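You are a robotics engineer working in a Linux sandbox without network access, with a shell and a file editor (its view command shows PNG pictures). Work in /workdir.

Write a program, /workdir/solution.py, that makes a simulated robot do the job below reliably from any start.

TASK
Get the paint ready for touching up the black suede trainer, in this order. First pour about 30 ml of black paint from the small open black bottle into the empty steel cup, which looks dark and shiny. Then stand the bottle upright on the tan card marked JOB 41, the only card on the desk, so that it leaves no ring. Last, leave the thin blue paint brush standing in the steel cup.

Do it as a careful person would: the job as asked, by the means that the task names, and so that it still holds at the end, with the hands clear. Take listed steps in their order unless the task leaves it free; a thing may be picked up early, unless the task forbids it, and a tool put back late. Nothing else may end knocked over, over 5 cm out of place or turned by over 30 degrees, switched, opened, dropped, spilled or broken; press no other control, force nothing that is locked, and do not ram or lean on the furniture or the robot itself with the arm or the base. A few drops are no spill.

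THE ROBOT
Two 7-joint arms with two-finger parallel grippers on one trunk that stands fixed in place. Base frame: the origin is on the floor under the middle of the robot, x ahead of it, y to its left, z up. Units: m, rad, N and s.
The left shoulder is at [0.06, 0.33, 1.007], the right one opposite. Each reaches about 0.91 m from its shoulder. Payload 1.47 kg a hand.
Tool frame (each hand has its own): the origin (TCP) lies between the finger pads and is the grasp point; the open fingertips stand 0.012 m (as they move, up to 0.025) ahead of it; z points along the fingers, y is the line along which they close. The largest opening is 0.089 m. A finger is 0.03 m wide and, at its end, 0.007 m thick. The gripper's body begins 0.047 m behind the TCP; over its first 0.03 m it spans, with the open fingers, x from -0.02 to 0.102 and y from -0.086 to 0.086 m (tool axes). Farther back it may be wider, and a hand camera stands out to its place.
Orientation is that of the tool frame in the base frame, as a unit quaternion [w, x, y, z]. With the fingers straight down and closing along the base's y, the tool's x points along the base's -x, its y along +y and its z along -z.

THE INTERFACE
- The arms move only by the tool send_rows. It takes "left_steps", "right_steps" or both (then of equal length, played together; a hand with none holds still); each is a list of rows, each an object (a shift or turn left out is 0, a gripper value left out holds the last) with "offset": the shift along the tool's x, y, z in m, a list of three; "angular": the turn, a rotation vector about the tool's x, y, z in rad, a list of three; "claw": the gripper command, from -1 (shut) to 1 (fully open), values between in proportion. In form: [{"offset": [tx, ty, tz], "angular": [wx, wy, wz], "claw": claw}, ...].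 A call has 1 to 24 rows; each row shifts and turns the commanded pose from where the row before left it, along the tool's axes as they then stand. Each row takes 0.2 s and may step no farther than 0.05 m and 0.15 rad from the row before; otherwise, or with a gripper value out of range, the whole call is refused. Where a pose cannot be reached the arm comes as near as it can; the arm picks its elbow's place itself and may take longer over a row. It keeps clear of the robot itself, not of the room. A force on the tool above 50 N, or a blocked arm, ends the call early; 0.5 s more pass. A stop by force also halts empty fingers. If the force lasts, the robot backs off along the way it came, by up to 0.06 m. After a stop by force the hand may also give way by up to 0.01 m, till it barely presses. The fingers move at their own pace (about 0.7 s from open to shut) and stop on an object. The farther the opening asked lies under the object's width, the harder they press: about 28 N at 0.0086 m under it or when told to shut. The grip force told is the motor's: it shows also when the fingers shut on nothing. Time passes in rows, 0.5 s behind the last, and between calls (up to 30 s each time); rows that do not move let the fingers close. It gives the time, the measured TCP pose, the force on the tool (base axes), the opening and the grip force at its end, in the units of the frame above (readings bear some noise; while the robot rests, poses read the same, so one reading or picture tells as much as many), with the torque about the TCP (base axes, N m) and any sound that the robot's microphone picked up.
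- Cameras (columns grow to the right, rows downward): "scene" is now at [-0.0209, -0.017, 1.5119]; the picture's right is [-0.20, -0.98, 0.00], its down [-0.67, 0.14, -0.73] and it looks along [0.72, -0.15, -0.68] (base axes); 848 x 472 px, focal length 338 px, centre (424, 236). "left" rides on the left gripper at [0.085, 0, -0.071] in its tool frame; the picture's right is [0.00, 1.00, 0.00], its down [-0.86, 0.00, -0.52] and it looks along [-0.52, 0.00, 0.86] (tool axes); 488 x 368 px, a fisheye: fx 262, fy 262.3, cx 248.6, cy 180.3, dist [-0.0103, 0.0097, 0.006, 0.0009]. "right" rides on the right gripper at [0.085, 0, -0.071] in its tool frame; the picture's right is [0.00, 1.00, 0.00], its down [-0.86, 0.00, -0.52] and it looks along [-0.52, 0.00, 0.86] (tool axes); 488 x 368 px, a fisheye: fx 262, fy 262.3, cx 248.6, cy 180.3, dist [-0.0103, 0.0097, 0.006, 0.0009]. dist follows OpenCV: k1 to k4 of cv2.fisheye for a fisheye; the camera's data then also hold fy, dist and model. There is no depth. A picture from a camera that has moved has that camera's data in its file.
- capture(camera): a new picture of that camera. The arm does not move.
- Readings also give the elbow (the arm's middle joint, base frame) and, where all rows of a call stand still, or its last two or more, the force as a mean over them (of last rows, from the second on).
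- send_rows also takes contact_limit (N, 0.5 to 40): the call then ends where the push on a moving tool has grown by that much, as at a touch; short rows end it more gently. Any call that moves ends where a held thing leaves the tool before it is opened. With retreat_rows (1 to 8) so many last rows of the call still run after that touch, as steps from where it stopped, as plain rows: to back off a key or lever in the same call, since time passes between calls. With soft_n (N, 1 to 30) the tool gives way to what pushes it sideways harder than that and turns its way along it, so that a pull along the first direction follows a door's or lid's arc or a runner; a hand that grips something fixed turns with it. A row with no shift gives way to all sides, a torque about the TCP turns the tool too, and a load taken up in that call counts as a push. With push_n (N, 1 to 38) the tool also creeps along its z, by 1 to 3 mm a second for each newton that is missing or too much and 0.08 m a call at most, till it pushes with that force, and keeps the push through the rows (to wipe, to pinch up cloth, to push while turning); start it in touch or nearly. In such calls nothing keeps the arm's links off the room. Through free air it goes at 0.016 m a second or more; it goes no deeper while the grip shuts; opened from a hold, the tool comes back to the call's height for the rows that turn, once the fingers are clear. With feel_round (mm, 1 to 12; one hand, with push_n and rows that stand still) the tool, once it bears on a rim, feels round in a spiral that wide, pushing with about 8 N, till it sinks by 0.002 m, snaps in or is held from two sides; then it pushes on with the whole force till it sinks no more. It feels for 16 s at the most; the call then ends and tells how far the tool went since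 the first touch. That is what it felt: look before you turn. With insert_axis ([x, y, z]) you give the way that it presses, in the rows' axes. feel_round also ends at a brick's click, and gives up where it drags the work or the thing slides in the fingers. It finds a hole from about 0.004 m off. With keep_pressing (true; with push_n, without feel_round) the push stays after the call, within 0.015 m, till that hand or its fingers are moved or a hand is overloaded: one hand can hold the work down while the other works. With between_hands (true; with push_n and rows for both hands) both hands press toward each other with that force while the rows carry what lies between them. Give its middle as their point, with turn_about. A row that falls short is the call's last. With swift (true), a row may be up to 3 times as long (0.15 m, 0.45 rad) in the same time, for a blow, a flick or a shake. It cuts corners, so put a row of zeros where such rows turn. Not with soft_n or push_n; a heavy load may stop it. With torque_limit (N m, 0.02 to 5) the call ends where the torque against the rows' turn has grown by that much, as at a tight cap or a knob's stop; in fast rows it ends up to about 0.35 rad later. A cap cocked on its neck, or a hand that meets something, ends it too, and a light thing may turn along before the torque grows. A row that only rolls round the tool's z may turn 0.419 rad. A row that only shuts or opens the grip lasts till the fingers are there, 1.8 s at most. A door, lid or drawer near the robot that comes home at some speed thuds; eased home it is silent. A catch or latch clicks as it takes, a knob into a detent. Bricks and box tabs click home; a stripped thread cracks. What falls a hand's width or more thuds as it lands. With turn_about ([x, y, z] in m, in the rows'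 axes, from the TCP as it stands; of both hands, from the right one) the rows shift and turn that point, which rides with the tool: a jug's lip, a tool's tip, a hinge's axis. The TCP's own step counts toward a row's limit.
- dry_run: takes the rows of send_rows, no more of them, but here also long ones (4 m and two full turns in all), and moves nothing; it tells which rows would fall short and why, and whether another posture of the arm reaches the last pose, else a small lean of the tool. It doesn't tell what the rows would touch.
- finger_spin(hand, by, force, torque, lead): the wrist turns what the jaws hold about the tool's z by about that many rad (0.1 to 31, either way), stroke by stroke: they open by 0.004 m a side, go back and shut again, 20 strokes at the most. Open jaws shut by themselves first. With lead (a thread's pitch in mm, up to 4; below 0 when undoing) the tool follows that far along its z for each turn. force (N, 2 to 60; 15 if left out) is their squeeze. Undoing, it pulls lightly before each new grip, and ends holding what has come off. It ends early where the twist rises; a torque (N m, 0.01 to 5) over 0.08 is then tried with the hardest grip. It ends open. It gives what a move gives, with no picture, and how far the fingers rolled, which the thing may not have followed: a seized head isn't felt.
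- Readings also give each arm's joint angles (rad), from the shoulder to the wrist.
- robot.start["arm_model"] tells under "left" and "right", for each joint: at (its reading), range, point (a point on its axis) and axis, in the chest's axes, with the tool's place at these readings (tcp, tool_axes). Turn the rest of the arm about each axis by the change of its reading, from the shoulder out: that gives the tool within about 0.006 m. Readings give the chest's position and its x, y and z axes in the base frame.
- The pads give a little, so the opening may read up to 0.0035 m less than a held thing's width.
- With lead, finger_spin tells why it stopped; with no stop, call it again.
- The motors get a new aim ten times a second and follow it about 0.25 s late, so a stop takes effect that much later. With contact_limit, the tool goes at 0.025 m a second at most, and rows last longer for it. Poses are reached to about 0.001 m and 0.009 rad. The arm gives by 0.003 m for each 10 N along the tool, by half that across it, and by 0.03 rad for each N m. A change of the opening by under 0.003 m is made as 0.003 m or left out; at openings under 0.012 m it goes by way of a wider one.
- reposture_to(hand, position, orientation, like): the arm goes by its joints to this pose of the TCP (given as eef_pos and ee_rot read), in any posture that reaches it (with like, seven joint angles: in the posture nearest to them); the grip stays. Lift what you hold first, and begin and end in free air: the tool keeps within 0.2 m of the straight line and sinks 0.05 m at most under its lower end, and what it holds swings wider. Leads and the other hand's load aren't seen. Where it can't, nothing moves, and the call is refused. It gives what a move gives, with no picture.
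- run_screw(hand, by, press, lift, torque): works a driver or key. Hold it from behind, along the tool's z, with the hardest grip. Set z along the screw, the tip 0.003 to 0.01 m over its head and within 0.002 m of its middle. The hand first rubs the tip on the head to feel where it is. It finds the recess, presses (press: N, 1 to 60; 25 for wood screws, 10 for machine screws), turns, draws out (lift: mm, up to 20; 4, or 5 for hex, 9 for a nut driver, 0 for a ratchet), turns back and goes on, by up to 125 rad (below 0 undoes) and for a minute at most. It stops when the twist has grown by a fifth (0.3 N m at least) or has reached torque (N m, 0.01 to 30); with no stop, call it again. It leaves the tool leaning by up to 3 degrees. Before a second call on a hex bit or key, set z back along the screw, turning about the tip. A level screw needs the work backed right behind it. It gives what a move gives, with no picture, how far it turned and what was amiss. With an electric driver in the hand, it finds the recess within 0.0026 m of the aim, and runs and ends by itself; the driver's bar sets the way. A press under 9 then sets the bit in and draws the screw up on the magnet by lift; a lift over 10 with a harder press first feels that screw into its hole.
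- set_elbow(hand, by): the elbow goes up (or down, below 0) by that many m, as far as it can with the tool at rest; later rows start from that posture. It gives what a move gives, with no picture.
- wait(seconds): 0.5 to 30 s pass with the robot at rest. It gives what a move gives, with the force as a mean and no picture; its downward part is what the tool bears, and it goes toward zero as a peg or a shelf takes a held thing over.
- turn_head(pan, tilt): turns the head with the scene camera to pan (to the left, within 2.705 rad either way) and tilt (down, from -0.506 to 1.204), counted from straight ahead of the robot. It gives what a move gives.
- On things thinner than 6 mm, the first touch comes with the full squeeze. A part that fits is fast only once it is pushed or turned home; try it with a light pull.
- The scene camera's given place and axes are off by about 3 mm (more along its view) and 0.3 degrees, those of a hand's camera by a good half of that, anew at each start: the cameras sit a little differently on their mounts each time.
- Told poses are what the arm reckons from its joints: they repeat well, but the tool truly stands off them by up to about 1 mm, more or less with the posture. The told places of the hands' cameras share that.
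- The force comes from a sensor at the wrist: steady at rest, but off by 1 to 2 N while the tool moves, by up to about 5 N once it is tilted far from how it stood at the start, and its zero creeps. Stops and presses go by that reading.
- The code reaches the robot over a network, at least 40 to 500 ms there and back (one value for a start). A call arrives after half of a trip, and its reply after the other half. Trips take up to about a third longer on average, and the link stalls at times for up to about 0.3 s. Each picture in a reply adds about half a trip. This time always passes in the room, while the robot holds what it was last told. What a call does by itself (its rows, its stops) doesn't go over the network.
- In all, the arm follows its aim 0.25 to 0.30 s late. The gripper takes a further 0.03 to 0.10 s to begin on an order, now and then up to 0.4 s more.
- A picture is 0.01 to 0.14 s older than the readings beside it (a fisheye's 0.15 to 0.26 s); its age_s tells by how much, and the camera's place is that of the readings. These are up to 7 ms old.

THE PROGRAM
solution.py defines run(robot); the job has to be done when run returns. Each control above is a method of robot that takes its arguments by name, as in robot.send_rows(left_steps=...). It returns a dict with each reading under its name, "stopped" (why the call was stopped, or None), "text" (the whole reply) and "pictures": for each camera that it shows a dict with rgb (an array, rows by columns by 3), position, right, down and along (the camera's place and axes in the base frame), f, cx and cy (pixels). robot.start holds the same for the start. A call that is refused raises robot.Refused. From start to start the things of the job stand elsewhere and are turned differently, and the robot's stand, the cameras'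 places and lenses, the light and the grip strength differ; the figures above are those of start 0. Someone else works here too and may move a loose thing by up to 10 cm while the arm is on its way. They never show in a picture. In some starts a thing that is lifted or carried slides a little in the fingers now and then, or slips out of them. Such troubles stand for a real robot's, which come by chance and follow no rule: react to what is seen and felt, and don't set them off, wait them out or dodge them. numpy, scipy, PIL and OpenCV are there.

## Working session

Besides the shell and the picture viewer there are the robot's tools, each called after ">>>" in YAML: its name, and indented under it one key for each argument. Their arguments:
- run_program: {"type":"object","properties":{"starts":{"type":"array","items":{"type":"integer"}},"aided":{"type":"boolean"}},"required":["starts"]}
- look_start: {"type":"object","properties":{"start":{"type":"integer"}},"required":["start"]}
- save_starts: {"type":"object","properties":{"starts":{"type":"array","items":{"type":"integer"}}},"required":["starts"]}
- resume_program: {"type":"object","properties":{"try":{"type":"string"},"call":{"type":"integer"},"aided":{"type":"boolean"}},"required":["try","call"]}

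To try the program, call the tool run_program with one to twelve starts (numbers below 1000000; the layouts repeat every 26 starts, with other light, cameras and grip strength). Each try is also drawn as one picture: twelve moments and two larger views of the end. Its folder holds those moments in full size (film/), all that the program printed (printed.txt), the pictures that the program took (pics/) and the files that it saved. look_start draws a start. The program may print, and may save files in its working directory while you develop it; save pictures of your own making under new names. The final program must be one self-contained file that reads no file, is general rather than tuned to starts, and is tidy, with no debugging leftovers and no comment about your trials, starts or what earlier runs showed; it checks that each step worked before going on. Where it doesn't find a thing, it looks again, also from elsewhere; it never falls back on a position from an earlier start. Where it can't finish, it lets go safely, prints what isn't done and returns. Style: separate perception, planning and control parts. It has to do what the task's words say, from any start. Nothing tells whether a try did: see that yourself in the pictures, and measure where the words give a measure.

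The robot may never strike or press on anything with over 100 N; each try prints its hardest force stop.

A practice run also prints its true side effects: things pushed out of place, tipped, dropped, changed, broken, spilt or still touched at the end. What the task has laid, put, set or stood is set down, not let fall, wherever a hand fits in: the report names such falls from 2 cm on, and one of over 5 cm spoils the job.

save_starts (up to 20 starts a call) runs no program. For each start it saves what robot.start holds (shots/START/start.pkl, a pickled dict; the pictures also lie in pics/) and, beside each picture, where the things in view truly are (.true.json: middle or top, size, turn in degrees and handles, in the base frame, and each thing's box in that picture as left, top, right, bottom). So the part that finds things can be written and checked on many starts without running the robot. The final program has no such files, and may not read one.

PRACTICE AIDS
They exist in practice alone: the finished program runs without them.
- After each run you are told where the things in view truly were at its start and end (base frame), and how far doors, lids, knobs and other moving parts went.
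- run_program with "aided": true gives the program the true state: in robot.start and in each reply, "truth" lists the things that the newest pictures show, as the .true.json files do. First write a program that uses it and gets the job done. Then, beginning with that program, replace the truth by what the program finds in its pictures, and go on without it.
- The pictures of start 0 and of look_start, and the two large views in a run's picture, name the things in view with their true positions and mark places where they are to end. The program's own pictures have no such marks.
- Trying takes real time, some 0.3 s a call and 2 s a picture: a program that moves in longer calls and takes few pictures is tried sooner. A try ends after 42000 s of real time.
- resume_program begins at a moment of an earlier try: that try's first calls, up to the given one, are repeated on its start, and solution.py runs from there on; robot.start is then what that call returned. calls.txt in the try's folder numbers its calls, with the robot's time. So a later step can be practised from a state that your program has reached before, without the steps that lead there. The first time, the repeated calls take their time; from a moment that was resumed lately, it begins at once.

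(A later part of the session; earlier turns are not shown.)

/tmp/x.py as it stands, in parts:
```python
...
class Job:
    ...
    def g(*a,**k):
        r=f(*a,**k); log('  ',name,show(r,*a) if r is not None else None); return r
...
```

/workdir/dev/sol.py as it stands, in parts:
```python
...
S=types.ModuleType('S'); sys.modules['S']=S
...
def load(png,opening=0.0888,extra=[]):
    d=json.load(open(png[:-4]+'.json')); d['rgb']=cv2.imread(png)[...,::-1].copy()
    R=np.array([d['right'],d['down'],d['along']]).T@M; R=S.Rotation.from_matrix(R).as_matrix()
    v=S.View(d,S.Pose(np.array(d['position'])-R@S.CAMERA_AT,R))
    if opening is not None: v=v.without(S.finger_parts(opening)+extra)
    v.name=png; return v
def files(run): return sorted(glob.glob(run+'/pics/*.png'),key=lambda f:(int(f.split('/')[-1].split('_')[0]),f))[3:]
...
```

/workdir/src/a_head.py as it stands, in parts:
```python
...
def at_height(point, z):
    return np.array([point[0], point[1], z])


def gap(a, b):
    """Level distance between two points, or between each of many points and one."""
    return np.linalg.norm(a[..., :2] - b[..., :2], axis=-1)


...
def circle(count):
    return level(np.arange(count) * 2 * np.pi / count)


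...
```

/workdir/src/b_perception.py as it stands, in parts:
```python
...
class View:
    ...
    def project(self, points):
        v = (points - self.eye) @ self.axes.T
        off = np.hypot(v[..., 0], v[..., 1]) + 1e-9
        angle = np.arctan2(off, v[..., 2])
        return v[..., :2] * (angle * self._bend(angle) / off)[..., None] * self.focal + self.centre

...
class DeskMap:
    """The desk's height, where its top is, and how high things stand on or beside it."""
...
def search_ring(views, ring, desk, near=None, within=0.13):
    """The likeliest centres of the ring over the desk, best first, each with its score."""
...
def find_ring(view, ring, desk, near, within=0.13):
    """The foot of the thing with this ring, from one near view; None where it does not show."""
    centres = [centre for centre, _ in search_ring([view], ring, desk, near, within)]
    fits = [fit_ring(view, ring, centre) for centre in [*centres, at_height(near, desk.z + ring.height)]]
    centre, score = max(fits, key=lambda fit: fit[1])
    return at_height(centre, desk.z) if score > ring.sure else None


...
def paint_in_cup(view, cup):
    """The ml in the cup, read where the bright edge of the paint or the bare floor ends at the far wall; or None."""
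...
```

>>> run_program:
  starts: [300,301,302,303,304,305,306,307,308,309,310,311]
  aided: false

```text
start 300: the program ran to its end; ended at 369 s after 192 calls; force stops 0; side effects: none; picture: runs/036_start300/film.png
truly, at the start (base frame, m): black paint bottle middle [0.594, 0.396, 0.737], turned 142.0 degrees; steel cup middle [0.541, -0.33, 0.746], turned 156.0 degrees; job board middle [0.891, -0.199, 0.701], turned 142.0 degrees; paint brush middle [0.558, 0.117, 0.712], turned 131.0 degrees; black paint cap middle [0.49, 0.215, 0.709], turned 15.0 degrees; phone middle [0.554, 0.135, 0.704], turned 1.0 degrees; motorbike key middle [0.51, 0.243, 0.705], turned 170.0 degrees; padlock key middle [0.582, 0.199, 0.713], turned to -0.0 degrees (shut 0.0, open 90.0); key remote middle [0.526, 0.288, 0.707], turned 46.0 degrees; brass key middle [0.565, 0.259, 0.706], turned to -0.0 degrees (shut -100.0, open 100.0); empty sachet middle [0.615, 0.136, 0.701], its own corners [[0.6, 0.113, 0.7], [0.63, 0.114, 0.7], [0.629, 0.159, 0.7], [0.599, 0.158, 0.7]], 100% lying open; padlock middle [0.632, 0.197, 0.711], turned -3.0 degrees; key bunch middle [0.569, 0.275, 0.703], turned 0.0 degrees; drawer key middle [0.568, 0.272, 0.701], turned to 0.0 degrees (shut -100.0, open 100.0); sauce cap middle [0.697, 0.386, 0.902], turned -78.0 degrees; stud box lid middle [0.595, 0.31, 0.728], turned 1.0 degrees
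truly, at the end (base frame, m): black paint bottle middle [0.899, -0.199, 0.739], turned 134.0 degrees; steel cup middle [0.541, -0.33, 0.746], turned 156.0 degrees; job board middle [0.891, -0.199, 0.701], turned 142.0 degrees; paint brush middle [0.557, -0.339, 0.788], turned 156.0 degrees; sauce cap middle [0.697, 0.386, 0.902], turned -78.0 degrees; sauce bottle middle [0.697, 0.386, 0.804], turned -78.0 degrees; flask cap middle [0.802, 0.381, 0.881], turned -78.0 degrees; stud box lid middle [0.595, 0.31, 0.728], turned 1.0 degrees; unlock button middle [0.532, 0.292, 0.714], slid to -0.0 (shut 0.0, open 0.001)
truly, parts that move: padlock key turns from 0 (shut) to 90 (open) degrees: -0 at the start, -0 to -0 on the way, -0 at the end; brass key turns from -100 (shut) to 100 (open) degrees: -0 at the start, -0 to -0 on the way, -0 at the end; drawer key turns from -100 (shut) to 100 (open) degrees: 0 at the start, 0 to 0 on the way, 0 at the end; padlock shackle turns from 0 (shut) to -180 (open) degrees: -183.6 at the start, -183.6 to -183.6 on the way, -183.6 at the end; ticket button slides from 0 (shut) to 2 (open) mm: -0 at the start, -0 to -0 on the way, -0 at the end; lock button slides from 0 (shut) to 1 (open) mm: -0 at the start, -0 to -0 on the way, -0 at the end; unlock button slides from 0 (shut) to 1 (open) mm: -0 at the start, -0 to -0 on the way, -0 at the end; find button slides from 0 (shut) to 1 (open) mm: -0 at the start, -0 to -0 on the way, -0 at the end
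About 28 ml are in the cup.
Done.

start 301: the program ran to its end; ended at 414 s after 193 calls; force stops 0; side effects: none; picture: runs/036_start301/film.png
truly, at the start (base frame, m): black paint bottle middle [0.618, 0.344, 0.737], turned -117.0 degrees; steel cup middle [0.665, -0.359, 0.746], turned 99.0 degrees; job board middle [0.878, -0.137, 0.701], turned -100.0 degrees; paint brush middle [0.558, 0.067, 0.712], turned 131.0 degrees; black paint cap middle [0.49, 0.165, 0.709], turned 15.0 degrees; phone middle [0.554, 0.085, 0.704], turned 1.0 degrees; motorbike key middle [0.51, 0.193, 0.705], turned 170.0 degrees; padlock key middle [0.582, 0.149, 0.713], turned to -0.0 degrees (shut 0.0, open 90.0); sauce cap middle [0.697, 0.336, 0.902], turned -78.0 degrees; key remote middle [0.526, 0.238, 0.707], turned 46.0 degrees; brass key middle [0.565, 0.209, 0.706], turned to -0.0 degrees (shut -100.0, open 100.0); stud box lid middle [0.595, 0.26, 0.728], turned 1.0 degrees; padlock middle [0.632, 0.147, 0.711], turned -3.0 degrees; key bunch middle [0.569, 0.225, 0.703], turned 0.0 degrees; drawer key middle [0.568, 0.222, 0.701], turned to 0.0 degrees (shut -100.0, open 100.0); empty sachet middle [0.615, 0.086, 0.701], its own corners [[0.6, 0.063, 0.7], [0.63, 0.064, 0.7], [0.629, 0.109, 0.7], [0.599, 0.108, 0.7]], 100% lying open
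truly, at the end (base frame, m): black paint bottle middle [0.879, -0.134, 0.739], turned 169.0 degrees; steel cup middle [0.665, -0.359, 0.746], turned 99.0 degrees; job board middle [0.878, -0.137, 0.701], turned -100.0 degrees; paint brush middle [0.681, -0.366, 0.789], turned 150.0 degrees; sauce cap middle [0.697, 0.336, 0.902], turned -78.0 degrees; sauce bottle middle [0.697, 0.336, 0.804], turned -78.0 degrees
truly, parts that move: padlock key turns from 0 (shut) to 90 (open) degrees: -0 at the start, -0 to -0 on the way, -0 at the end; brass key turns from -100 (shut) to 100 (open) degrees: -0 at the start, -0 to -0 on the way, -0 at the end; drawer key turns from -100 (shut) to 100 (open) degrees: 0 at the start, 0 to 0 on the way, 0 at the end; padlock shackle turns from 0 (shut) to -180 (open) degrees: -183.6 at the start, -183.6 to -183.6 on the way, -183.6 at the end; ticket button slides from 0 (shut) to 2 (open) mm: -0 at the start, -0 to -0 on the way, -0 at the end; lock button slides from 0 (shut) to 1 (open) mm: -0 at the start, -0 to -0 on the way, -0 at the end; unlock button slides from 0 (shut) to 1 (open) mm: -0 at the start, -0 to -0 on the way, -0 at the end; find button slides from 0 (shut) to 1 (open) mm: -0 at the start, -0 to -0 on the way, -0 at the end
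About 29 ml are in the cup.
Done.

start 302: the program ran to its end; ended at 470 s after 232 calls; force stops 0; side effects: none; picture: runs/036_start302/film.png
truly, at the start (base frame, m): black paint bottle middle [0.504, 0.328, 0.737], turned 0.0 degrees; steel cup middle [0.679, -0.411, 0.746], turned 29.0 degrees; job board middle [0.88, -0.184, 0.701], turned 32.0 degrees; paint brush middle [0.558, 0.117, 0.712], turned 131.0 degrees; black paint cap middle [0.49, 0.215, 0.709], turned 15.0 degrees; phone middle [0.554, 0.135, 0.704], turned 1.0 degrees; padlock key middle [0.582, 0.199, 0.713], turned to -0.0 degrees (shut 0.0, open 90.0); motorbike key middle [0.51, 0.243, 0.705], turned 170.0 degrees; empty sachet middle [0.615, 0.136, 0.701], its own corners [[0.6, 0.113, 0.7], [0.63, 0.114, 0.7], [0.629, 0.159, 0.7], [0.599, 0.158, 0.7]], 100% lying open; brass key middle [0.565, 0.259, 0.706], turned to -0.0 degrees (shut -100.0, open 100.0); key remote middle [0.526, 0.288, 0.707], turned 46.0 degrees; padlock middle [0.632, 0.197, 0.711], turned -3.0 degrees; sauce cap middle [0.697, 0.386, 0.902], turned -78.0 degrees; key bunch middle [0.569, 0.275, 0.703], turned 0.0 degrees; drawer key middle [0.568, 0.272, 0.701], turned to 0.0 degrees (shut -100.0, open 100.0); suede trainer middle [0.569, -0.075, 0.756], turned 125.0 degrees
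truly, at the end (base frame, m): black paint bottle middle [0.882, -0.181, 0.739], turned -98.0 degrees; steel cup middle [0.679, -0.411, 0.746], turned 29.0 degrees; job board middle [0.88, -0.184, 0.701], turned 32.0 degrees; paint brush middle [0.693, -0.423, 0.788], turned 133.0 degrees; sauce cap middle [0.697, 0.386, 0.902], turned -78.0 degrees; sauce bottle middle [0.697, 0.386, 0.804], turned -78.0 degrees; flask cap middle [0.802, 0.381, 0.881], turned -78.0 degrees; stud box lid middle [0.595, 0.31, 0.728], turned 1.0 degrees; lock button middle [0.539, 0.3, 0.714], slid to -0.0 (shut 0.0, open 0.001); unlock button middle [0.532, 0.292, 0.714], slid to -0.0 (shut 0.0, open 0.001); find button middle [0.524, 0.284, 0.714], slid to -0.0 (shut 0.0, open 0.001)
truly, parts that move: padlock key turns from 0 (shut) to 90 (open) degrees: -0 at the start, -0 to -0 on the way, -0 at the end; brass key turns from -100 (shut) to 100 (open) degrees: -0 at the start, -0 to -0 on the way, -0 at the end; drawer key turns from -100 (shut) to 100 (open) degrees: 0 at the start, 0 to 0 on the way, 0 at the end; padlock shackle turns from 0 (shut) to -180 (open) degrees: -183.6 at the start, -183.6 to -183.6 on the way, -183.6 at the end; ticket button slides from 0 (shut) to 2 (open) mm: -0 at the start, -0 to -0 on the way, -0 at the end; lock button slides from 0 (shut) to 1 (open) mm: -0 at the start, -0 to -0 on the way, -0 at the end; unlock button slides from 0 (shut) to 1 (open) mm: -0 at the start, -0 to -0 on the way, -0 at the end; find button slides from 0 (shut) to 1 (open) mm: -0 at the start, -0 to -0 on the way, -0 at the end
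About 29 ml are in the cup.
Done.

start 303: the program ran to its end; ended at 447 s after 217 calls; force stops 0; side effects: none; picture: runs/036_start303/film.png
truly, at the start (base frame, m): black paint bottle middle [0.863, 0.315, 0.737], turned -12.0 degrees; steel cup middle [0.568, -0.254, 0.746], turned 134.0 degrees; job board middle [0.784, -0.4, 0.701], turned -106.0 degrees; paint brush middle [0.689, 0.112, 0.712], turned 86.0 degrees
truly, at the end (base frame, m): black paint bottle middle [0.785, -0.397, 0.739], turned -33.0 degrees; steel cup middle [0.568, -0.254, 0.746], turned 134.0 degrees; job board middle [0.784, -0.4, 0.701], turned -106.0 degrees; paint brush middle [0.586, -0.254, 0.788], turned -175.0 degrees
truly, parts that move: padlock key turns from 0 (shut) to 90 (open) degrees: -0 at the start, -0 to -0 on the way, -0 at the end; brass key turns from -100 (shut) to 100 (open) degrees: -0 at the start, -0 to -0 on the way, -0 at the end; drawer key turns from -100 (shut) to 100 (open) degrees: 0 at the start, 0 to 0 on the way, 0 at the end; ticket button slides from 0 (shut) to 2 (open) mm: -0 at the start, -0 to -0 on the way, -0 at the end; key ring turns from -20 (shut) to 150 (open) degrees: -1.2 at the start, -1.2 to -1.2 on the way, -1.2 at the end; lock button slides from 0 (shut) to 1 (open) mm: -0 at the start, -0 to -0 on the way, -0 at the end; unlock button slides from 0 (shut) to 1 (open) mm: -0 at the start, -0 to -0 on the way, -0 at the end; find button slides from 0 (shut) to 1 (open) mm: -0 at the start, -0 to -0 on the way, -0 at the end
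About 30 ml are in the cup.
Done.

start 304: the program ran to its end; ended at 485 s after 217 calls; force stops 0; side effects: none; picture: runs/036_start304/film.png
truly, at the start (base frame, m): black paint bottle middle [0.504, 0.278, 0.737], turned 0.0 degrees; steel cup middle [0.642, -0.381, 0.746], turned -127.0 degrees; job board middle [0.805, -0.154, 0.701], turned 178.0 degrees; paint brush middle [0.558, 0.067, 0.712], turned 131.0 degrees; black paint cap middle [0.49, 0.165, 0.709], turned 15.0 degrees; motorbike key middle [0.51, 0.193, 0.705], turned 170.0 degrees; phone middle [0.554, 0.085, 0.704], turned 1.0 degrees; padlock key middle [0.582, 0.149, 0.713], turned to -0.0 degrees (shut 0.0, open 90.0); key remote middle [0.526, 0.238, 0.707], turned 46.0 degrees; brass key middle [0.565, 0.209, 0.706], turned to -0.0 degrees (shut -100.0, open 100.0); sauce cap middle [0.697, 0.336, 0.902], turned -78.0 degrees; stud box lid middle [0.595, 0.26, 0.728], turned 1.0 degrees; key bunch middle [0.569, 0.225, 0.703], turned 0.0 degrees; drawer key middle [0.568, 0.222, 0.701], turned to 0.0 degrees (shut -100.0, open 100.0); padlock middle [0.632, 0.147, 0.711], turned -3.0 degrees; empty sachet middle [0.615, 0.086, 0.701], its own corners [[0.6, 0.063, 0.7], [0.63, 0.064, 0.7], [0.629, 0.109, 0.7], [0.599, 0.108, 0.7]], 100% lying open
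truly, at the end (base frame, m): black paint bottle middle [0.805, -0.149, 0.739], turned -13.0 degrees; steel cup middle [0.642, -0.381, 0.746], turned -127.0 degrees; job board middle [0.805, -0.154, 0.701], turned 178.0 degrees; paint brush middle [0.655, -0.396, 0.792], turned 130.0 degrees; sauce cap middle [0.697, 0.336, 0.902], turned -78.0 degrees; sauce bottle middle [0.697, 0.336, 0.804], turned -78.0 degrees
truly, parts that move: padlock key turns from 0 (shut) to 90 (open) degrees: -0 at the start, -0 to -0 on the way, -0 at the end; brass key turns from -100 (shut) to 100 (open) degrees: -0 at the start, -0 to -0 on the way, -0 at the end; drawer key turns from -100 (shut) to 100 (open) degrees: 0 at the start, 0 to 0 on the way, 0 at the end; padlock shackle turns from 0 (shut) to -180 (open) degrees: -183.6 at the start, -183.6 to -183.6 on the way, -183.6 at the end; lock button slides from 0 (shut) to 1 (open) mm: -0 at the start, -0 to -0 on the way, -0 at the end; ticket button slides from 0 (shut) to 2 (open) mm: -0 at the start, -0 to -0 on the way, -0 at the end; unlock button slides from 0 (shut) to 1 (open) mm: -0 at the start, -0 to -0 on the way, -0 at the end; find button slides from 0 (shut) to 1 (open) mm: -0 at the start, -0 to -0 on the way, -0 at the end
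About 30 ml are in the cup.
Done.

start 305: the program ran to its end; ended at 413 s after 214 calls; force stops 0; side effects: none; picture: runs/036_start305/film.png
truly, at the start (base frame, m): black paint bottle middle [0.521, 0.373, 0.737], turned 98.0 degrees; steel cup middle [0.555, -0.348, 0.746], turned 84.0 degrees; job board middle [0.772, -0.139, 0.701], turned -168.0 degrees; paint brush middle [0.558, 0.117, 0.712], turned 131.0 degrees; suede trainer middle [0.569, -0.075, 0.756], turned 125.0 degrees; black paint cap middle [0.49, 0.215, 0.709], turned 15.0 degrees; phone middle [0.554, 0.135, 0.704], turned 1.0 degrees
truly, at the end (base frame, m): black paint bottle middle [0.775, -0.143, 0.739], turned 101.0 degrees; steel cup middle [0.555, -0.348, 0.746], turned 84.0 degrees; job board middle [0.772, -0.139, 0.701], turned -168.0 degrees; paint brush middle [0.572, -0.355, 0.788], turned 157.0 degrees; sauce cap middle [0.697, 0.386, 0.902], turned -78.0 degrees; sauce bottle middle [0.697, 0.386, 0.804], turned -78.0 degrees; flask cap middle [0.802, 0.381, 0.881], turned -78.0 degrees; stud box lid middle [0.595, 0.31, 0.728], turned 1.0 degrees
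truly, parts that move: brass key turns from -100 (shut) to 100 (open) degrees: -0 at the start, -0 to -0 on the way, -0 at the end; drawer key turns from -100 (shut) to 100 (open) degrees: 0 at the start, 0 to 0 on the way, 0 at the end; padlock key turns from 0 (shut) to 90 (open) degrees: -0 at the start, -0 to -0 on the way, -0 at the end; padlock shackle turns from 0 (shut) to -180 (open) degrees: -183.6 at the start, -183.6 to -183.6 on the way, -183.6 at the end; ticket button slides from 0 (shut) to 2 (open) mm: -0 at the start, -0 to -0 on the way, -0 at the end; lock button slides from 0 (shut) to 1 (open) mm: -0 at the start, -0 to -0 on the way, -0 at the end; unlock button slides from 0 (shut) to 1 (open) mm: -0 at the start, -0 to -0 on the way, -0 at the end; find button slides from 0 (shut) to 1 (open) mm: -0 at the start, -0 to -0 on the way, -0 at the end
About 30 ml are in the cup.
Done.

start 306: the program ran to its end; ended at 372 s after 192 calls; force stops 0; side effects: none; picture: runs/036_start306/film.png
truly, at the start (base frame, m): black paint bottle middle [0.513, 0.316, 0.737], turned 88.0 degrees; steel cup middle [0.527, -0.364, 0.746], turned 140.0 degrees; job board middle [0.883, -0.111, 0.701], turned 98.0 degrees; paint brush middle [0.558, 0.067, 0.712], turned 131.0 degrees; black paint cap middle [0.49, 0.165, 0.709], turned 15.0 degrees; phone middle [0.554, 0.085, 0.704], turned 1.0 degrees; motorbike key middle [0.51, 0.193, 0.705], turned 170.0 degrees; padlock key middle [0.582, 0.149, 0.713], turned to -0.0 degrees (shut 0.0, open 90.0); key remote middle [0.526, 0.238, 0.707], turned 46.0 degrees; brass key middle [0.565, 0.209, 0.706], turned to -0.0 degrees (shut -100.0, open 100.0); suede trainer middle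 [0.569, -0.125, 0.756], turned 125.0 degrees; empty sachet middle [0.615, 0.086, 0.701], its own corners [[0.6, 0.063, 0.7], [0.63, 0.064, 0.7], [0.629, 0.109, 0.7], [0.599, 0.108, 0.7]], 100% lying open
truly, at the end (base frame, m): black paint bottle middle [0.871, -0.115, 0.739], turned 83.0 degrees; steel cup middle [0.527, -0.364, 0.746], turned 140.0 degrees; job board middle [0.883, -0.111, 0.701], turned 98.0 degrees; paint brush middle [0.544, -0.37, 0.789], turned 159.0 degrees; sauce cap middle [0.697, 0.336, 0.902], turned -78.0 degrees; sauce bottle middle [0.697, 0.336, 0.804], turned -78.0 degrees
truly, parts that move: padlock key turns from 0 (shut) to 90 (open) degrees: -0 at the start, -0 to -0 on the way, -0 at the end; brass key turns from -100 (shut) to 100 (open) degrees: -0 at the start, -0 to -0 on the way, -0 at the end; drawer key turns from -100 (shut) to 100 (open) degrees: 0 at the start, 0 to 0 on the way, 0 at the end; padlock shackle turns from 0 (shut) to -180 (open) degrees: -183.6 at the start, -183.6 to -183.6 on the way, -183.6 at the end; ticket button slides from 0 (shut) to 2 (open) mm: -0 at the start, -0 to -0 on the way, -0 at the end; find button slides from 0 (shut) to 1 (open) mm: -0 at the start, -0 to -0 on the way, -0 at the end; lock button slides from 0 (shut) to 1 (open) mm: -0 at the start, -0 to -0 on the way, -0 at the end; unlock button slides from 0 (shut) to 1 (open) mm: -0 at the start, -0 to -0 on the way, -0 at the end
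About 29 ml are in the cup.
Done.

start 307: the program ran to its end; ended at 430 s after 215 calls; force stops 0; side effects: none; picture: runs/036_start307/film.png
truly, at the start (base frame, m): black paint bottle middle [0.504, 0.278, 0.737], turned 0.0 degrees; steel cup middle [0.64, -0.389, 0.746], turned 140.0 degrees; job board middle [0.835, -0.192, 0.701], turned -132.0 degrees; paint brush middle [0.558, 0.067, 0.712], turned 131.0 degrees; black paint cap middle [0.49, 0.165, 0.709], turned 15.0 degrees
truly, at the end (base frame, m): black paint bottle middle [0.835, -0.189, 0.739], turned -23.0 degrees; steel cup middle [0.64, -0.389, 0.746], turned 140.0 degrees; job board middle [0.835, -0.192, 0.701], turned -132.0 degrees; paint brush middle [0.654, -0.401, 0.788], turned 134.0 degrees; sauce cap middle [0.697, 0.336, 0.902], turned -78.0 degrees; sauce bottle middle [0.697, 0.336, 0.804], turned -78.0 degrees
truly, parts that move: brass key turns from -100 (shut) to 100 (open) degrees: -0 at the start, -0 to -0 on the way, -0 at the end; drawer key turns from -100 (shut) to 100 (open) degrees: 0 at the start, 0 to 0 on the way, 0 at the end; padlock key turns from 0 (shut) to 90 (open) degrees: -0 at the start, -0 to -0 on the way, -0 at the end; padlock shackle turns from 0 (shut) to -180 (open) degrees: -183.6 at the start, -183.6 to -183.6 on the way, -183.6 at the end; ticket button slides from 0 (shut) to 2 (open) mm: -0 at the start, -0 to -0 on the way, -0 at the end; lock button slides from 0 (shut) to 1 (open) mm: -0 at the start, -0 to -0 on the way, -0 at the end; unlock button slides from 0 (shut) to 1 (open) mm: -0 at the start, -0 to -0 on the way, -0 at the end; find button slides from 0 (shut) to 1 (open) mm: -0 at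 the start, -0 to -0 on the way, -0 at the end
About 29 ml are in the cup.
Done.

start 308: the program ran to its end; ended at 376 s after 195 calls; force stops 0; side effects: none; picture: runs/036_start308/film.png
truly, at the start (base frame, m): black paint bottle middle [0.532, 0.423, 0.737], turned 153.0 degrees; steel cup middle [0.706, -0.277, 0.746], turned 144.0 degrees; job board middle [0.799, -0.052, 0.701], turned 25.0 degrees; paint brush middle [0.558, 0.167, 0.712], turned 131.0 degrees; black paint cap middle [0.49, 0.265, 0.709], turned 15.0 degrees; phone middle [0.554, 0.185, 0.704], turned 1.0 degrees; suede trainer middle [0.569, -0.025, 0.756], turned 125.0 degrees; motorbike key middle [0.51, 0.293, 0.705], turned 170.0 degrees; padlock key middle [0.582, 0.249, 0.713], turned to -0.0 degrees (shut 0.0, open 90.0)
truly, at the end (base frame, m): black paint bottle middle [0.798, -0.047, 0.739], turned 96.0 degrees; steel cup middle [0.706, -0.277, 0.746], turned 144.0 degrees; job board middle [0.799, -0.052, 0.701], turned 25.0 degrees; paint brush middle [0.721, -0.288, 0.788], turned 142.0 degrees; sauce cap middle [0.697, 0.436, 0.902], turned -78.0 degrees; sauce bottle middle [0.697, 0.436, 0.804], turned -78.0 degrees; stud box lid middle [0.595, 0.36, 0.728], turned 1.0 degrees; lock button middle [0.539, 0.35, 0.714], slid to -0.0 (shut 0.0, open 0.001); flask cap middle [0.802, 0.431, 0.881], turned -78.0 degrees; unlock button middle [0.532, 0.342, 0.714], slid to -0.0 (shut 0.0, open 0.001); find button middle [0.524, 0.334, 0.714], slid to -0.0 (shut 0.0, open 0.001); key remote middle [0.526, 0.338, 0.707], turned 46.0 degrees; key bunch middle [0.569, 0.325, 0.703], turned 0.0 degrees; drawer key middle [0.568, 0.322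, 0.701], turned to 0.0 degrees (shut -100.0, open 100.0); brass key middle [0.565, 0.309, 0.706], turned to -0.0 degrees (shut -100.0, open 100.0); stud box middle [0.671, 0.361, 0.728], turned 1.0 degrees
truly, parts that move: padlock key turns from 0 (shut) to 90 (open) degrees: -0 at the start, -0 to -0 on the way, -0 at the end; brass key turns from -100 (shut) to 100 (open) degrees: -0 at the start, -0 to -0 on the way, -0 at the end; drawer key turns from -100 (shut) to 100 (open) degrees: 0 at the start, 0 to 0 on the way, 0 at the end; ticket button slides from 0 (shut) to 2 (open) mm: -0 at the start, -0 to -0 on the way, -0 at the end; padlock shackle turns from 0 (shut) to -180 (open) degrees: -183.6 at the start, -183.6 to -183.6 on the way, -183.6 at the end; lock button slides from 0 (shut) to 1 (open) mm: -0 at the start, -0 to -0 on the way, -0 at the end; find button slides from 0 (shut) to 1 (open) mm: -0 at the start, -0 to -0 on the way, -0 at the end; unlock button slides from 0 (shut) to 1 (open) mm: -0 at the start, -0 to -0 on the way, -0 at the end
About 30 ml are in the cup.
Done.

start 309: the program ran to its end; ended at 403 s after 196 calls; force stops 0; side effects: none; picture: runs/036_start309/film.png
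truly, at the start (base frame, m): black paint bottle middle [0.878, 0.381, 0.737], turned -56.0 degrees; steel cup middle [0.274, -0.153, 0.746], turned -38.0 degrees; job board middle [0.711, -0.201, 0.701], turned -179.0 degrees; paint brush middle [0.689, 0.183, 0.712], turned 86.0 degrees; suede trainer middle [0.562, 0.04, 0.756], turned 80.0 degrees
truly, at the end (base frame, m): black paint bottle middle [0.714, -0.201, 0.739], turned -168.0 degrees; steel cup middle [0.274, -0.153, 0.746], turned -38.0 degrees; job board middle [0.711, -0.201, 0.701], turned -179.0 degrees; paint brush middle [0.267, -0.169, 0.788], turned 60.0 degrees
truly, parts that move: padlock key turns from 0 (shut) to 90 (open) degrees: -0 at the start, -0 to -0 on the way, -0 at the end; brass key turns from -100 (shut) to 100 (open) degrees: -0 at the start, -0 to -0 on the way, -0 at the end; ticket button slides from 0 (shut) to 2 (open) mm: -0 at the start, -0 to -0 on the way, -0 at the end; drawer key turns from -100 (shut) to 100 (open) degrees: 0 at the start, 0 to 0 on the way, 0 at the end; lock button slides from 0 (shut) to 1 (open) mm: -0 at the start, -0 to -0 on the way, -0 at the end; unlock button slides from 0 (shut) to 1 (open) mm: -0 at the start, -0 to -0 on the way, -0 at the end; find button slides from 0 (shut) to 1 (open) mm: -0 at the start, -0 to -0 on the way, -0 at the end; key ring turns from -20 (shut) to 150 (open) degrees: -1.2 at the start, -1.2 to -1.2 on the way, -1.2 at the end
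About 29 ml are in the cup.
Done.

start 310: the program ran to its end; ended at 465 s after 195 calls; force stops 0; side effects: none; picture: runs/036_start310/film.png
truly, at the start (base frame, m): black paint bottle middle [0.552, 0.344, 0.737], turned -39.0 degrees; steel cup middle [0.504, -0.484, 0.746], turned 69.0 degrees; job board middle [0.839, -0.181, 0.701], turned -157.0 degrees; paint brush middle [0.558, 0.067, 0.712], turned 131.0 degrees; black paint cap middle [0.49, 0.165, 0.709], turned 15.0 degrees; phone middle [0.554, 0.085, 0.704], turned 1.0 degrees; padlock key middle [0.582, 0.149, 0.713], turned to -0.0 degrees (shut 0.0, open 90.0); motorbike key middle [0.51, 0.193, 0.705], turned 170.0 degrees; brass key middle [0.565, 0.209, 0.706], turned to -0.0 degrees (shut -100.0, open 100.0); key remote middle [0.526, 0.238, 0.707], turned 46.0 degrees; empty sachet middle [0.615, 0.086, 0.701], its own corners [[0.6, 0.063, 0.7], [0.63, 0.064, 0.7], [0.629, 0.109, 0.7], [0.599, 0.108, 0.7]], 100% lying open; padlock middle [0.632, 0.147, 0.711], turned -3.0 degrees; sauce cap middle [0.697, 0.336, 0.902], turned -78.0 degrees; key bunch middle [0.569, 0.225, 0.703], turned 0.0 degrees; drawer key middle [0.568, 0.222, 0.701], turned to 0.0 degrees (shut -100.0, open 100.0); stud box lid middle [0.595, 0.26, 0.728], turned 1.0 degrees
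truly, at the end (base frame, m): black paint bottle middle [0.839, -0.177, 0.739], turned -82.0 degrees; steel cup middle [0.504, -0.484, 0.746], turned 69.0 degrees; job board middle [0.839, -0.181, 0.701], turned -157.0 degrees; paint brush middle [0.511, -0.5, 0.788], turned 118.0 degrees; sauce cap middle [0.697, 0.336, 0.902], turned -78.0 degrees; sauce bottle middle [0.697, 0.336, 0.804], turned -78.0 degrees
truly, parts that move: padlock key turns from 0 (shut) to 90 (open) degrees: -0 at the start, -0 to -0 on the way, -0 at the end; brass key turns from -100 (shut) to 100 (open) degrees: -0 at the start, -0 to -0 on the way, -0 at the end; drawer key turns from -100 (shut) to 100 (open) degrees: 0 at the start, 0 to 0 on the way, 0 at the end; padlock shackle turns from 0 (shut) to -180 (open) degrees: -183.6 at the start, -183.6 to -183.6 on the way, -183.6 at the end; ticket button slides from 0 (shut) to 2 (open) mm: -0 at the start, -0 to -0 on the way, -0 at the end; lock button slides from 0 (shut) to 1 (open) mm: -0 at the start, -0 to -0 on the way, -0 at the end; unlock button slides from 0 (shut) to 1 (open) mm: -0 at the start, -0 to -0 on the way, -0 at the end; find button slides from 0 (shut) to 1 (open) mm: -0 at the start, -0 to -0 on the way, -0 at the end
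About 29 ml are in the cup.
Done.

start 311: the program ran to its end; ended at 369 s after 196 calls; force stops 0; side effects: none; picture: runs/036_start311/film.png
truly, at the start (base frame, m): black paint bottle middle [0.557, 0.34, 0.737], turned 12.0 degrees; steel cup middle [0.691, -0.417, 0.746], turned -137.0 degrees; job board middle [0.894, -0.162, 0.701], turned 39.0 degrees; paint brush middle [0.558, 0.067, 0.712], turned 131.0 degrees; black paint cap middle [0.49, 0.165, 0.709], turned 15.0 degrees; suede trainer middle [0.569, -0.125, 0.756], turned 125.0 degrees; phone middle [0.554, 0.085, 0.704], turned 1.0 degrees; motorbike key middle [0.51, 0.193, 0.705], turned 170.0 degrees; padlock key middle [0.582, 0.149, 0.713], turned to -0.0 degrees (shut 0.0, open 90.0); key remote middle [0.526, 0.238, 0.707], turned 46.0 degrees; brass key middle [0.565, 0.209, 0.706], turned to -0.0 degrees (shut -100.0, open 100.0); sauce cap middle [0.697, 0.336, 0.902], turned -78.0 degrees; key bunch middle [0.569, 0.225, 0.703], turned 0.0 degrees; empty sachet middle [0.615, 0.086, 0.701], its own corners [[0.6, 0.063, 0.7], [0.63, 0.064, 0.7], [0.629, 0.109, 0.7], [0.599, 0.108, 0.7]], 100% lying open; stud box lid middle [0.595, 0.26, 0.728], turned 1.0 degrees; padlock middle [0.632, 0.147, 0.711], turned -3.0 degrees
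truly, at the end (base frame, m): black paint bottle middle [0.884, -0.142, 0.739], turned -97.0 degrees; steel cup middle [0.691, -0.417, 0.746], turned -137.0 degrees; job board middle [0.894, -0.162, 0.701], turned 39.0 degrees; paint brush middle [0.704, -0.429, 0.789], turned 131.0 degrees; sauce cap middle [0.697, 0.336, 0.902], turned -78.0 degrees; sauce bottle middle [0.697, 0.336, 0.804], turned -78.0 degrees
truly, parts that move: padlock key turns from 0 (shut) to 90 (open) degrees: -0 at the start, -0 to -0 on the way, -0 at the end; brass key turns from -100 (shut) to 100 (open) degrees: -0 at the start, -0 to -0 on the way, -0 at the end; drawer key turns from -100 (shut) to 100 (open) degrees: 0 at the start, 0 to 0 on the way, 0 at the end; padlock shackle turns from 0 (shut) to -180 (open) degrees: -183.6 at the start, -183.6 to -183.6 on the way, -183.6 at the end; ticket button slides from 0 (shut) to 2 (open) mm: -0 at the start, -0 to -0 on the way, -0 at the end; unlock button slides from 0 (shut) to 1 (open) mm: -0 at the start, -0 to -0 on the way, -0 at the end; lock button slides from 0 (shut) to 1 (open) mm: -0 at the start, -0 to -0 on the way, -0 at the end; find button slides from 0 (shut) to 1 (open) mm: -0 at the start, -0 to -0 on the way, -0 at the end
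About 29 ml are in the cup.
Done.
```

```bash
cd /workdir; cmp solution.py runs/036_start300/solution.py && echo same; ls runs/036_start304/film; python3 - <<'E'
import numpy as np
rows={300:((.899,-.199),(.891,-.199),142,(.557,-.339,.788),(.541,-.33)),301:((.879,-.134),(.878,-.137),-100,(.681,-.366,.789),(.665,-.359)),
302:((.882,-.181),(.88,-.184),32,(.693,-.423,.788),(.679,-.411)),303:((.785,-.397),(.784,-.4),-106,(.586,-.254,.788),(.568,-.254)),
304:((.805,-.149),(.805,-.154),178,(.655,-.396,.792),(.642,-.381)),305:((.775,-.143),(.772,-.139),-168,(.572,-.355,.788),(.555,-.348)),
306:((.871,-.115),(.883,-.111),98,(.544,-.37,.789),(.527,-.364)),307:((.835,-.189),(.835,-.192),-132,(.654,-.401,.788),(.64,-.389)),
308:((.798,-.047),(.799,-.052),25,(.721,-.288,.788),(.706,-.277)),309:((.714,-.201),(.711,-.201),-179,(.267,-.169,.788),(.274,-.153)),
310:((.839,-.177),(.839,-.181),-157,(.511,-.5,.788),(.504,-.484)),311:((.884,-.142),(.894,-.162),39,(.704,-.429,.789),(.691,-.417))}
for s,(b,c,h,br,cup) in rows.items():
    d=np.subtract(b,c); h=np.radians(h); u=d@[np.cos(h),np.sin(h)]; v=d@[-np.sin(h),np.cos(h)]
    print(s,'bottle on card (mm, own x / own y)',round(u*1e3),round(v*1e3),' brush off cup axis',round(1e3*np.hypot(*np.subtract(br[:2],cup))),'z',br[2])
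E
grep -h -A8 '"job board"' shots/0/pics/000_scene.true.json 2>/dev/null | head -30 | tr -d ' \n' | cut -c1-400
```

```text
same
00_0s.png
01_23s.png
02_41s.png
03_64s.png
04_115s.png
05_150s.png
06_180s.png
07_231s.png
08_274s.png
09_339s.png
10_402s.png
11_485s.png
300 bottle on card (mm, own x / own y) -6 -5  brush off cup axis 18 z 0.788
301 bottle on card (mm, own x / own y) -3 0  brush off cup axis 17 z 0.789
302 bottle on card (mm, own x / own y) 3 1  brush off cup axis 18 z 0.788
303 bottle on card (mm, own x / own y) -3 0  brush off cup axis 18 z 0.788
304 bottle on card (mm, own x / own y) 0 -5  brush off cup axis 20 z 0.792
305 bottle on card (mm, own x / own y) -2 5  brush off cup axis 18 z 0.788
306 bottle on card (mm, own x / own y) -2 12  brush off cup axis 18 z 0.789
307 bottle on card (mm, own x / own y) -2 -2  brush off cup axis 18 z 0.788
308 bottle on card (mm, own x / own y) 1 5  brush off cup axis 19 z 0.788
309 bottle on card (mm, own x / own y) -3 0  brush off cup axis 17 z 0.788
310 bottle on card (mm, own x / own y) -2 -4  brush off cup axis 17 z 0.788
311 bottle on card (mm, own x / own y) 5 22  brush off cup axis 18 z 0.789
{"time_s":0.0,"things":[{"name":"blackpaintbottle","centre":[0.544,0.384,0.737],"size":[0.048,0.048,0.074],"yaw":101.0,"tilt":0,"foot_top_z":[0.7,0.774],"box":[213,321,241,350]},{"name":"steelcup","centre":[0.73,-0.335,0.746],"size":[0.054,0.052,0.092],"yaw":158.0,"tilt":0,"foot_top_z":[0.7,0.792],"box":[464,231,483,259]},{"name":"jobboard","centre":[0.826,-0.113,0.701],"size":[0.075,0.11,0.002],"
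```

View /workdir/runs/036_start304/film.png

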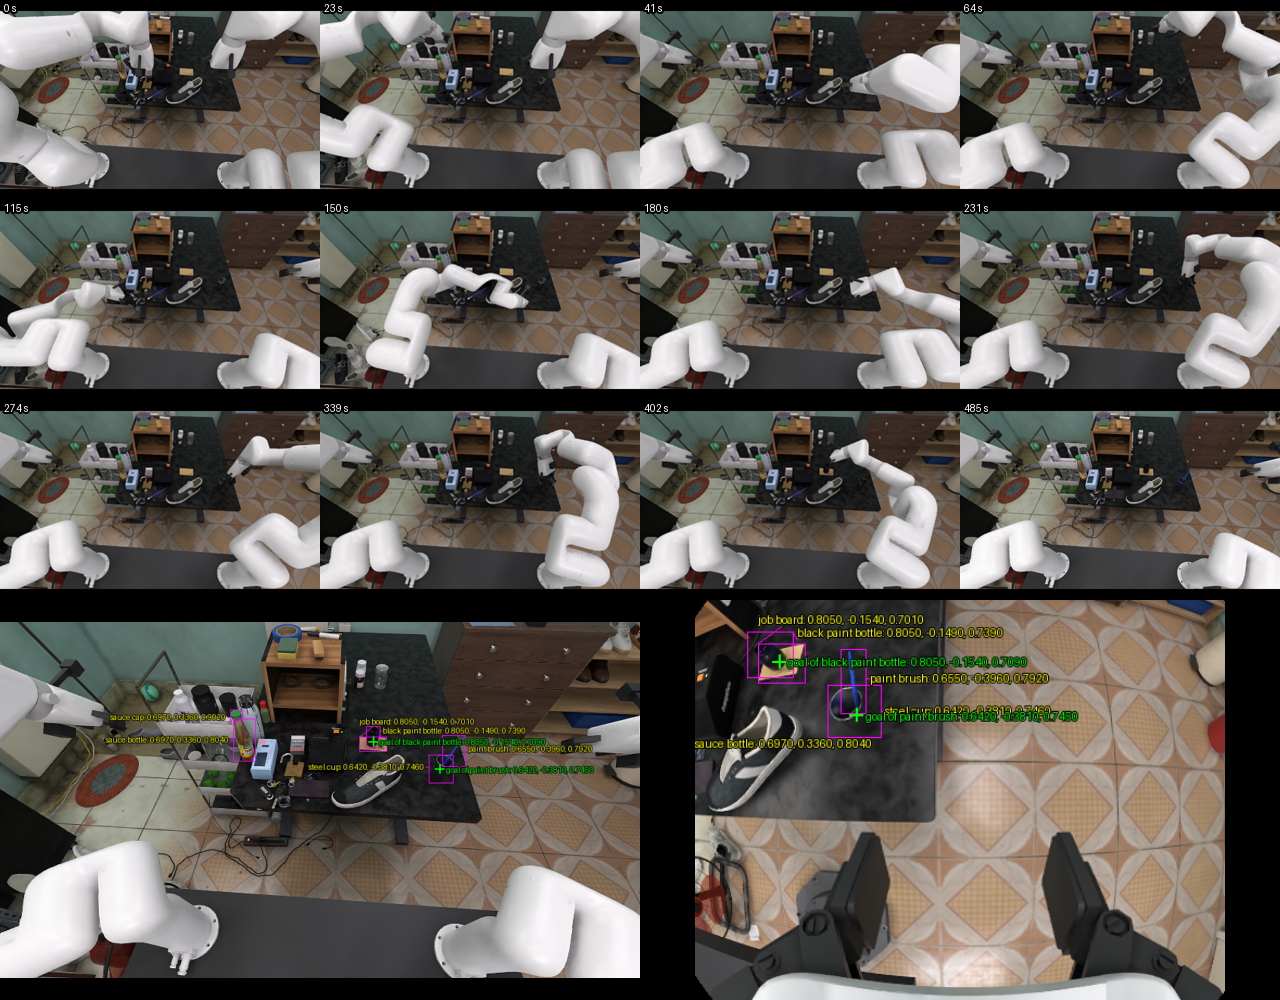

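```bash
cd /workdir/dev; cat > t72.py <<'E'
from sol import *
import re
cups={300:(.541,-.33),301:(.665,-.359),302:(.679,-.411),303:(.568,-.254),304:(.642,-.381),305:(.555,-.348),306:(.527,-.364),307:(.64,-.389),308:(.706,-.277),309:(.274,-.153),310:(.504,-.484),311:(.691,-.417)}
D=S.DeskMap.__new__(S.DeskMap); D.z=0.700
tiles=[]
for s,c in cups.items():
    cup=np.array([*c,0.700]); fs=files(f'/workdir/runs/036_start{s}'); g=[]
    for f in fs:
        d=json.load(open(f[:-4]+'.json')); e=np.array(d['position'])
        if abs(e[2]-0.9065)<0.015 and 0.045<S.gap(e,cup)<0.09 and 'right' in f:
            v=load(f,None); r=S.find_ring(v,S.CUP_RIM,D,cup,0.03)
            if r is not None: g.append((v,S.paint_in_cup(v,r)))
    print(s,[None if m is None else round(m,1) for _,m in g])
    def crop(v,p,h):
        u=v.project(p).astype(int); im=cv2.copyMakeBorder(np.uint8(v.rgb)[...,::-1],200,200,200,200,cv2.BORDER_CONSTANT)
        return cv2.resize(im[u[1]+200-h:u[1]+200+h,u[0]+200-h:u[0]+200+h],(240,240))
    t=np.hstack([crop(g[-1][0],cup+0.092*S.UP,65),crop(load(fs[-1],None),cup+0.11*S.UP,90)]).copy()
    cv2.putText(t,str(s),(4,18),0,0.6,(0,255,0),2); tiles.append(t)
cv2.imwrite('o.png',np.vstack([np.hstack(tiles[i:i+3]) for i in range(0,12,3)]))
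E
timeout 400 python3 t72.py
```

```text
300 [None, 19.8, 27.4]
301 [0.0, 24.7, 28.9]
302 [0.0, 15.7, 28.5, 29.6]
303 []Traceback (most recent call last):
  File "/workdir/dev/t72.py", line 17, in <module>
    t=np.hstack([crop(g[-1][0],cup+0.092*S.UP,65),crop(load(fs[-1],None),cup+0.11*S.UP,90)]).copy()
                      ~^^^^
IndexError: list index out of range
```

View /workdir/dev/o.png

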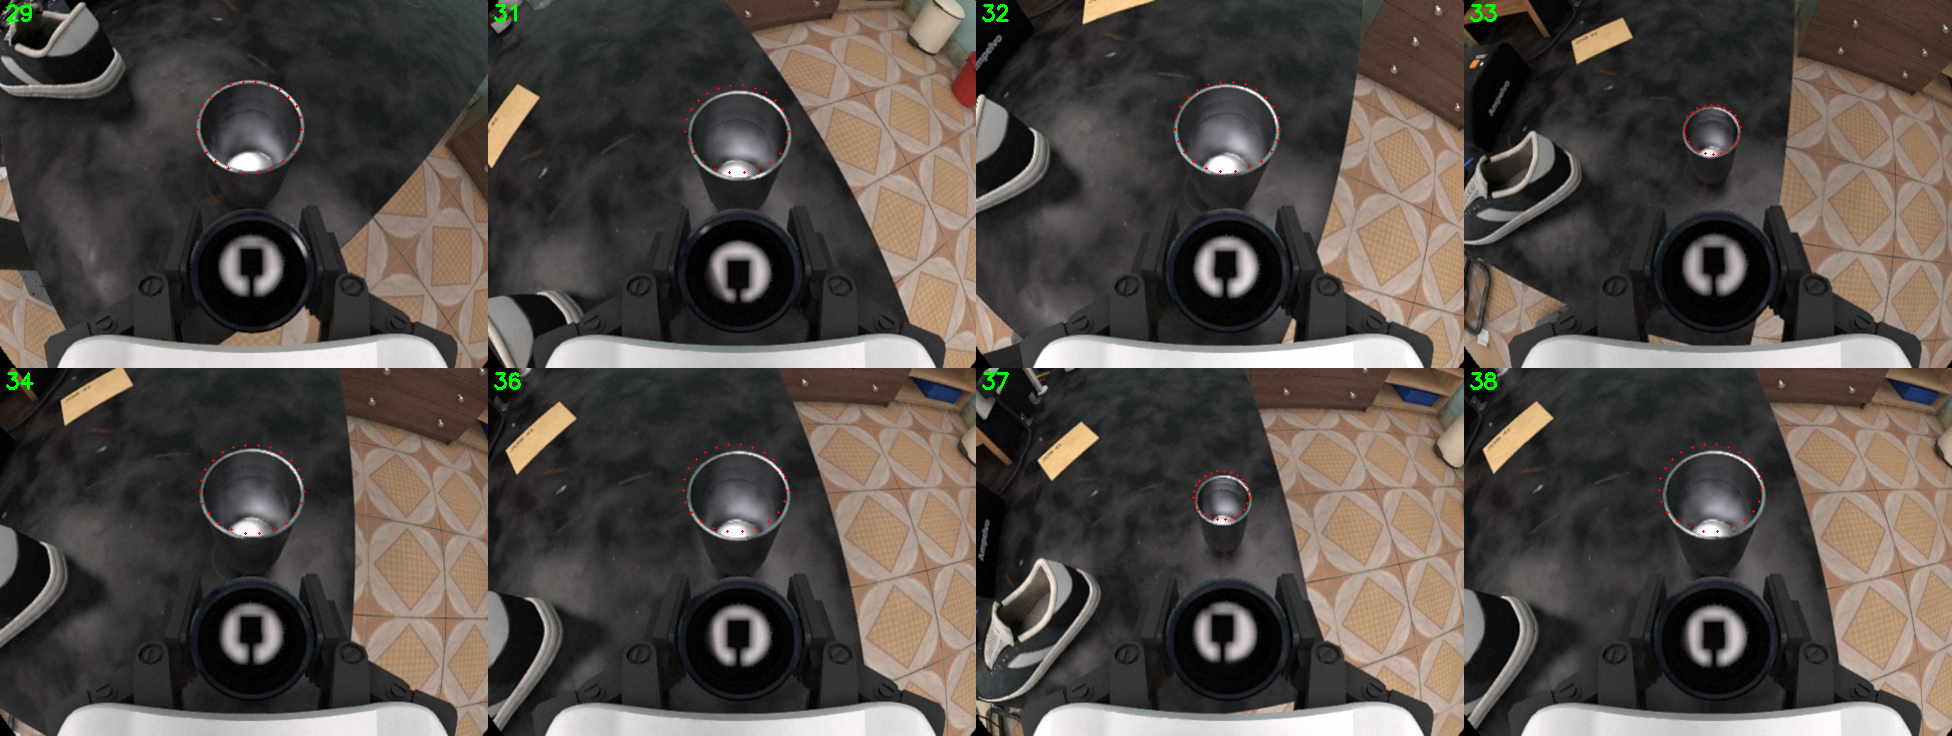

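```bash
cd /workdir/dev; python3 - <<'E'
from sol import *
cup=np.array([.568,-.254,.7])
for f in files('/workdir/runs/036_start303')[18:]:
    e=np.array(json.load(open(f[:-4]+'.json'))['position']); print(f.split('/')[-1],e,round(float(S.gap(e,cup)),3))
E
```

```text
058_left.png [0.8821 0.3047 0.9345] 0.641
062_left.png [0.8752 0.3052 0.8482] 0.638
064_left.png [0.8752 0.3053 0.8484] 0.638
073_left.png [ 0.4234 -0.0741  1.0052] 0.231
094_right.png [ 0.4149 -0.0638  0.9349] 0.244
098_right.png [ 0.4151 -0.0652  0.8403] 0.243
100_right.png [ 0.4151 -0.0653  0.8404] 0.243
106_right.png [ 0.5258 -0.3636  1.0057] 0.117
113_right.png [ 0.5437 -0.3151  0.8983] 0.066
119_right.png [ 0.5798 -0.2196  0.9207] 0.036
122_right.png [ 0.5905 -0.1972  0.8479] 0.061
125_right.png [ 0.5917 -0.1939  0.8404] 0.065
127_right.png [ 0.5917 -0.1939  0.8405] 0.065
140_right.png [ 0.5427 -0.3156  0.8988] 0.067
147_right.png [ 0.5824 -0.2214  0.9212] 0.036
150_right.png [ 0.5926 -0.1937  0.8361] 0.065
152_right.png [ 0.593  -0.1901  0.8276] 0.069
154_right.png [ 0.593  -0.19    0.8276] 0.069
167_right.png [ 0.5436 -0.3149  0.8984] 0.066
174_right.png [ 0.5961 -0.2313  0.9216] 0.036
177_right.png [ 0.6202 -0.2111  0.8352] 0.068
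179_right.png [ 0.6226 -0.2103  0.8253] 0.07
181_right.png [ 0.6226 -0.2103  0.8255] 0.07
194_right.png [ 0.5432 -0.3164  0.8991] 0.067
199_right.png [ 0.7136 -0.495   1.0052] 0.282
200_right.png [ 0.7135 -0.4949  1.0053] 0.281
204_right.png [ 0.7871 -0.3944  0.8816] 0.26
213_right.png [ 0.7876 -0.3953  0.9355] 0.261
221_left.png [0.6758 0.1328 1.0026] 0.402
227_left.png [ 0.6827 -0.0028  0.8367] 0.276
234_left.png [ 0.6807 -0.0029  0.9353] 0.275
237_left.png [ 0.5349 -0.1633  1.0425] 0.097
243_left.png [ 0.5278 -0.2553  1.0323] 0.04
250_left.png [ 0.462  -0.2501  1.0737] 0.106
```

```bash
cd /workdir/dev; cat > t73.py <<'E'
from sol import *
cup=np.array([.568,-.254,.7]); D=S.DeskMap.__new__(S.DeskMap)
run='/workdir/runs/036_start303'
desk=S.DeskMap([load(f) for f in files(run)[:18]]); print('desk',desk.z)
ims=[]
for n in ('113','140','167','194'):
    v=load(f'{run}/pics/{n}_right.png',None)
    for z in (0.696,0.698,0.700,0.702,0.704,0.706):
        D.z=z; c=S.at_height(cup,z); r=S.find_ring(v,S.CUP_RIM,D,c,0.03)
        print(n,z,r,None if r is None else S.paint_in_cup(v,r),[round(s,2) for _,s in S.search_ring([v],S.CUP_RIM,D,c,0.03)])
    im=np.uint8(v.rgb)[...,::-1].copy()
    for p in v.project(cup+S.CUP_HEIGHT*S.UP+S.RIM_RADIUS*S.circle(24)): cv2.circle(im,tuple(np.int32(p)),1,(0,0,255),-1)
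    ims.append(im)
cv2.imwrite('o.png',np.hstack(ims))
E
timeout 300 python3 t73.py
```

```text
desk 0.6947576287626993
113 0.696 [ 0.5689 -0.2557  0.696 ] 0.0 [0.55]
113 0.698 [ 0.5684 -0.2564  0.698 ] 0.0 []
113 0.7 None None []
113 0.702 None None []
113 0.704 None None []
113 0.706 None None []
140 0.696 [ 0.5689 -0.2554  0.696 ] 17.603688063369532 [0.68]
140 0.698 [ 0.5684 -0.2563  0.698 ] 17.97635389327745 []
140 0.7 None None []
140 0.702 None None []
140 0.704 None None []
140 0.706 None None []
167 0.696 [ 0.5689 -0.2553  0.696 ] 28.130463083970795 [0.72]
167 0.698 [ 0.5685 -0.2563  0.698 ] 28.509964212970313 []
167 0.7 None None []
167 0.702 None None []
167 0.704 None None []
167 0.706 None None []
194 0.696 [ 0.569  -0.2552  0.696 ] 30.411150442638498 [0.73]
194 0.698 [ 0.5686 -0.2562  0.698 ] 30.792124360121424 [0.23]
194 0.7 None None []
194 0.702 None None []
194 0.704 None None []
194 0.706 None None []
```

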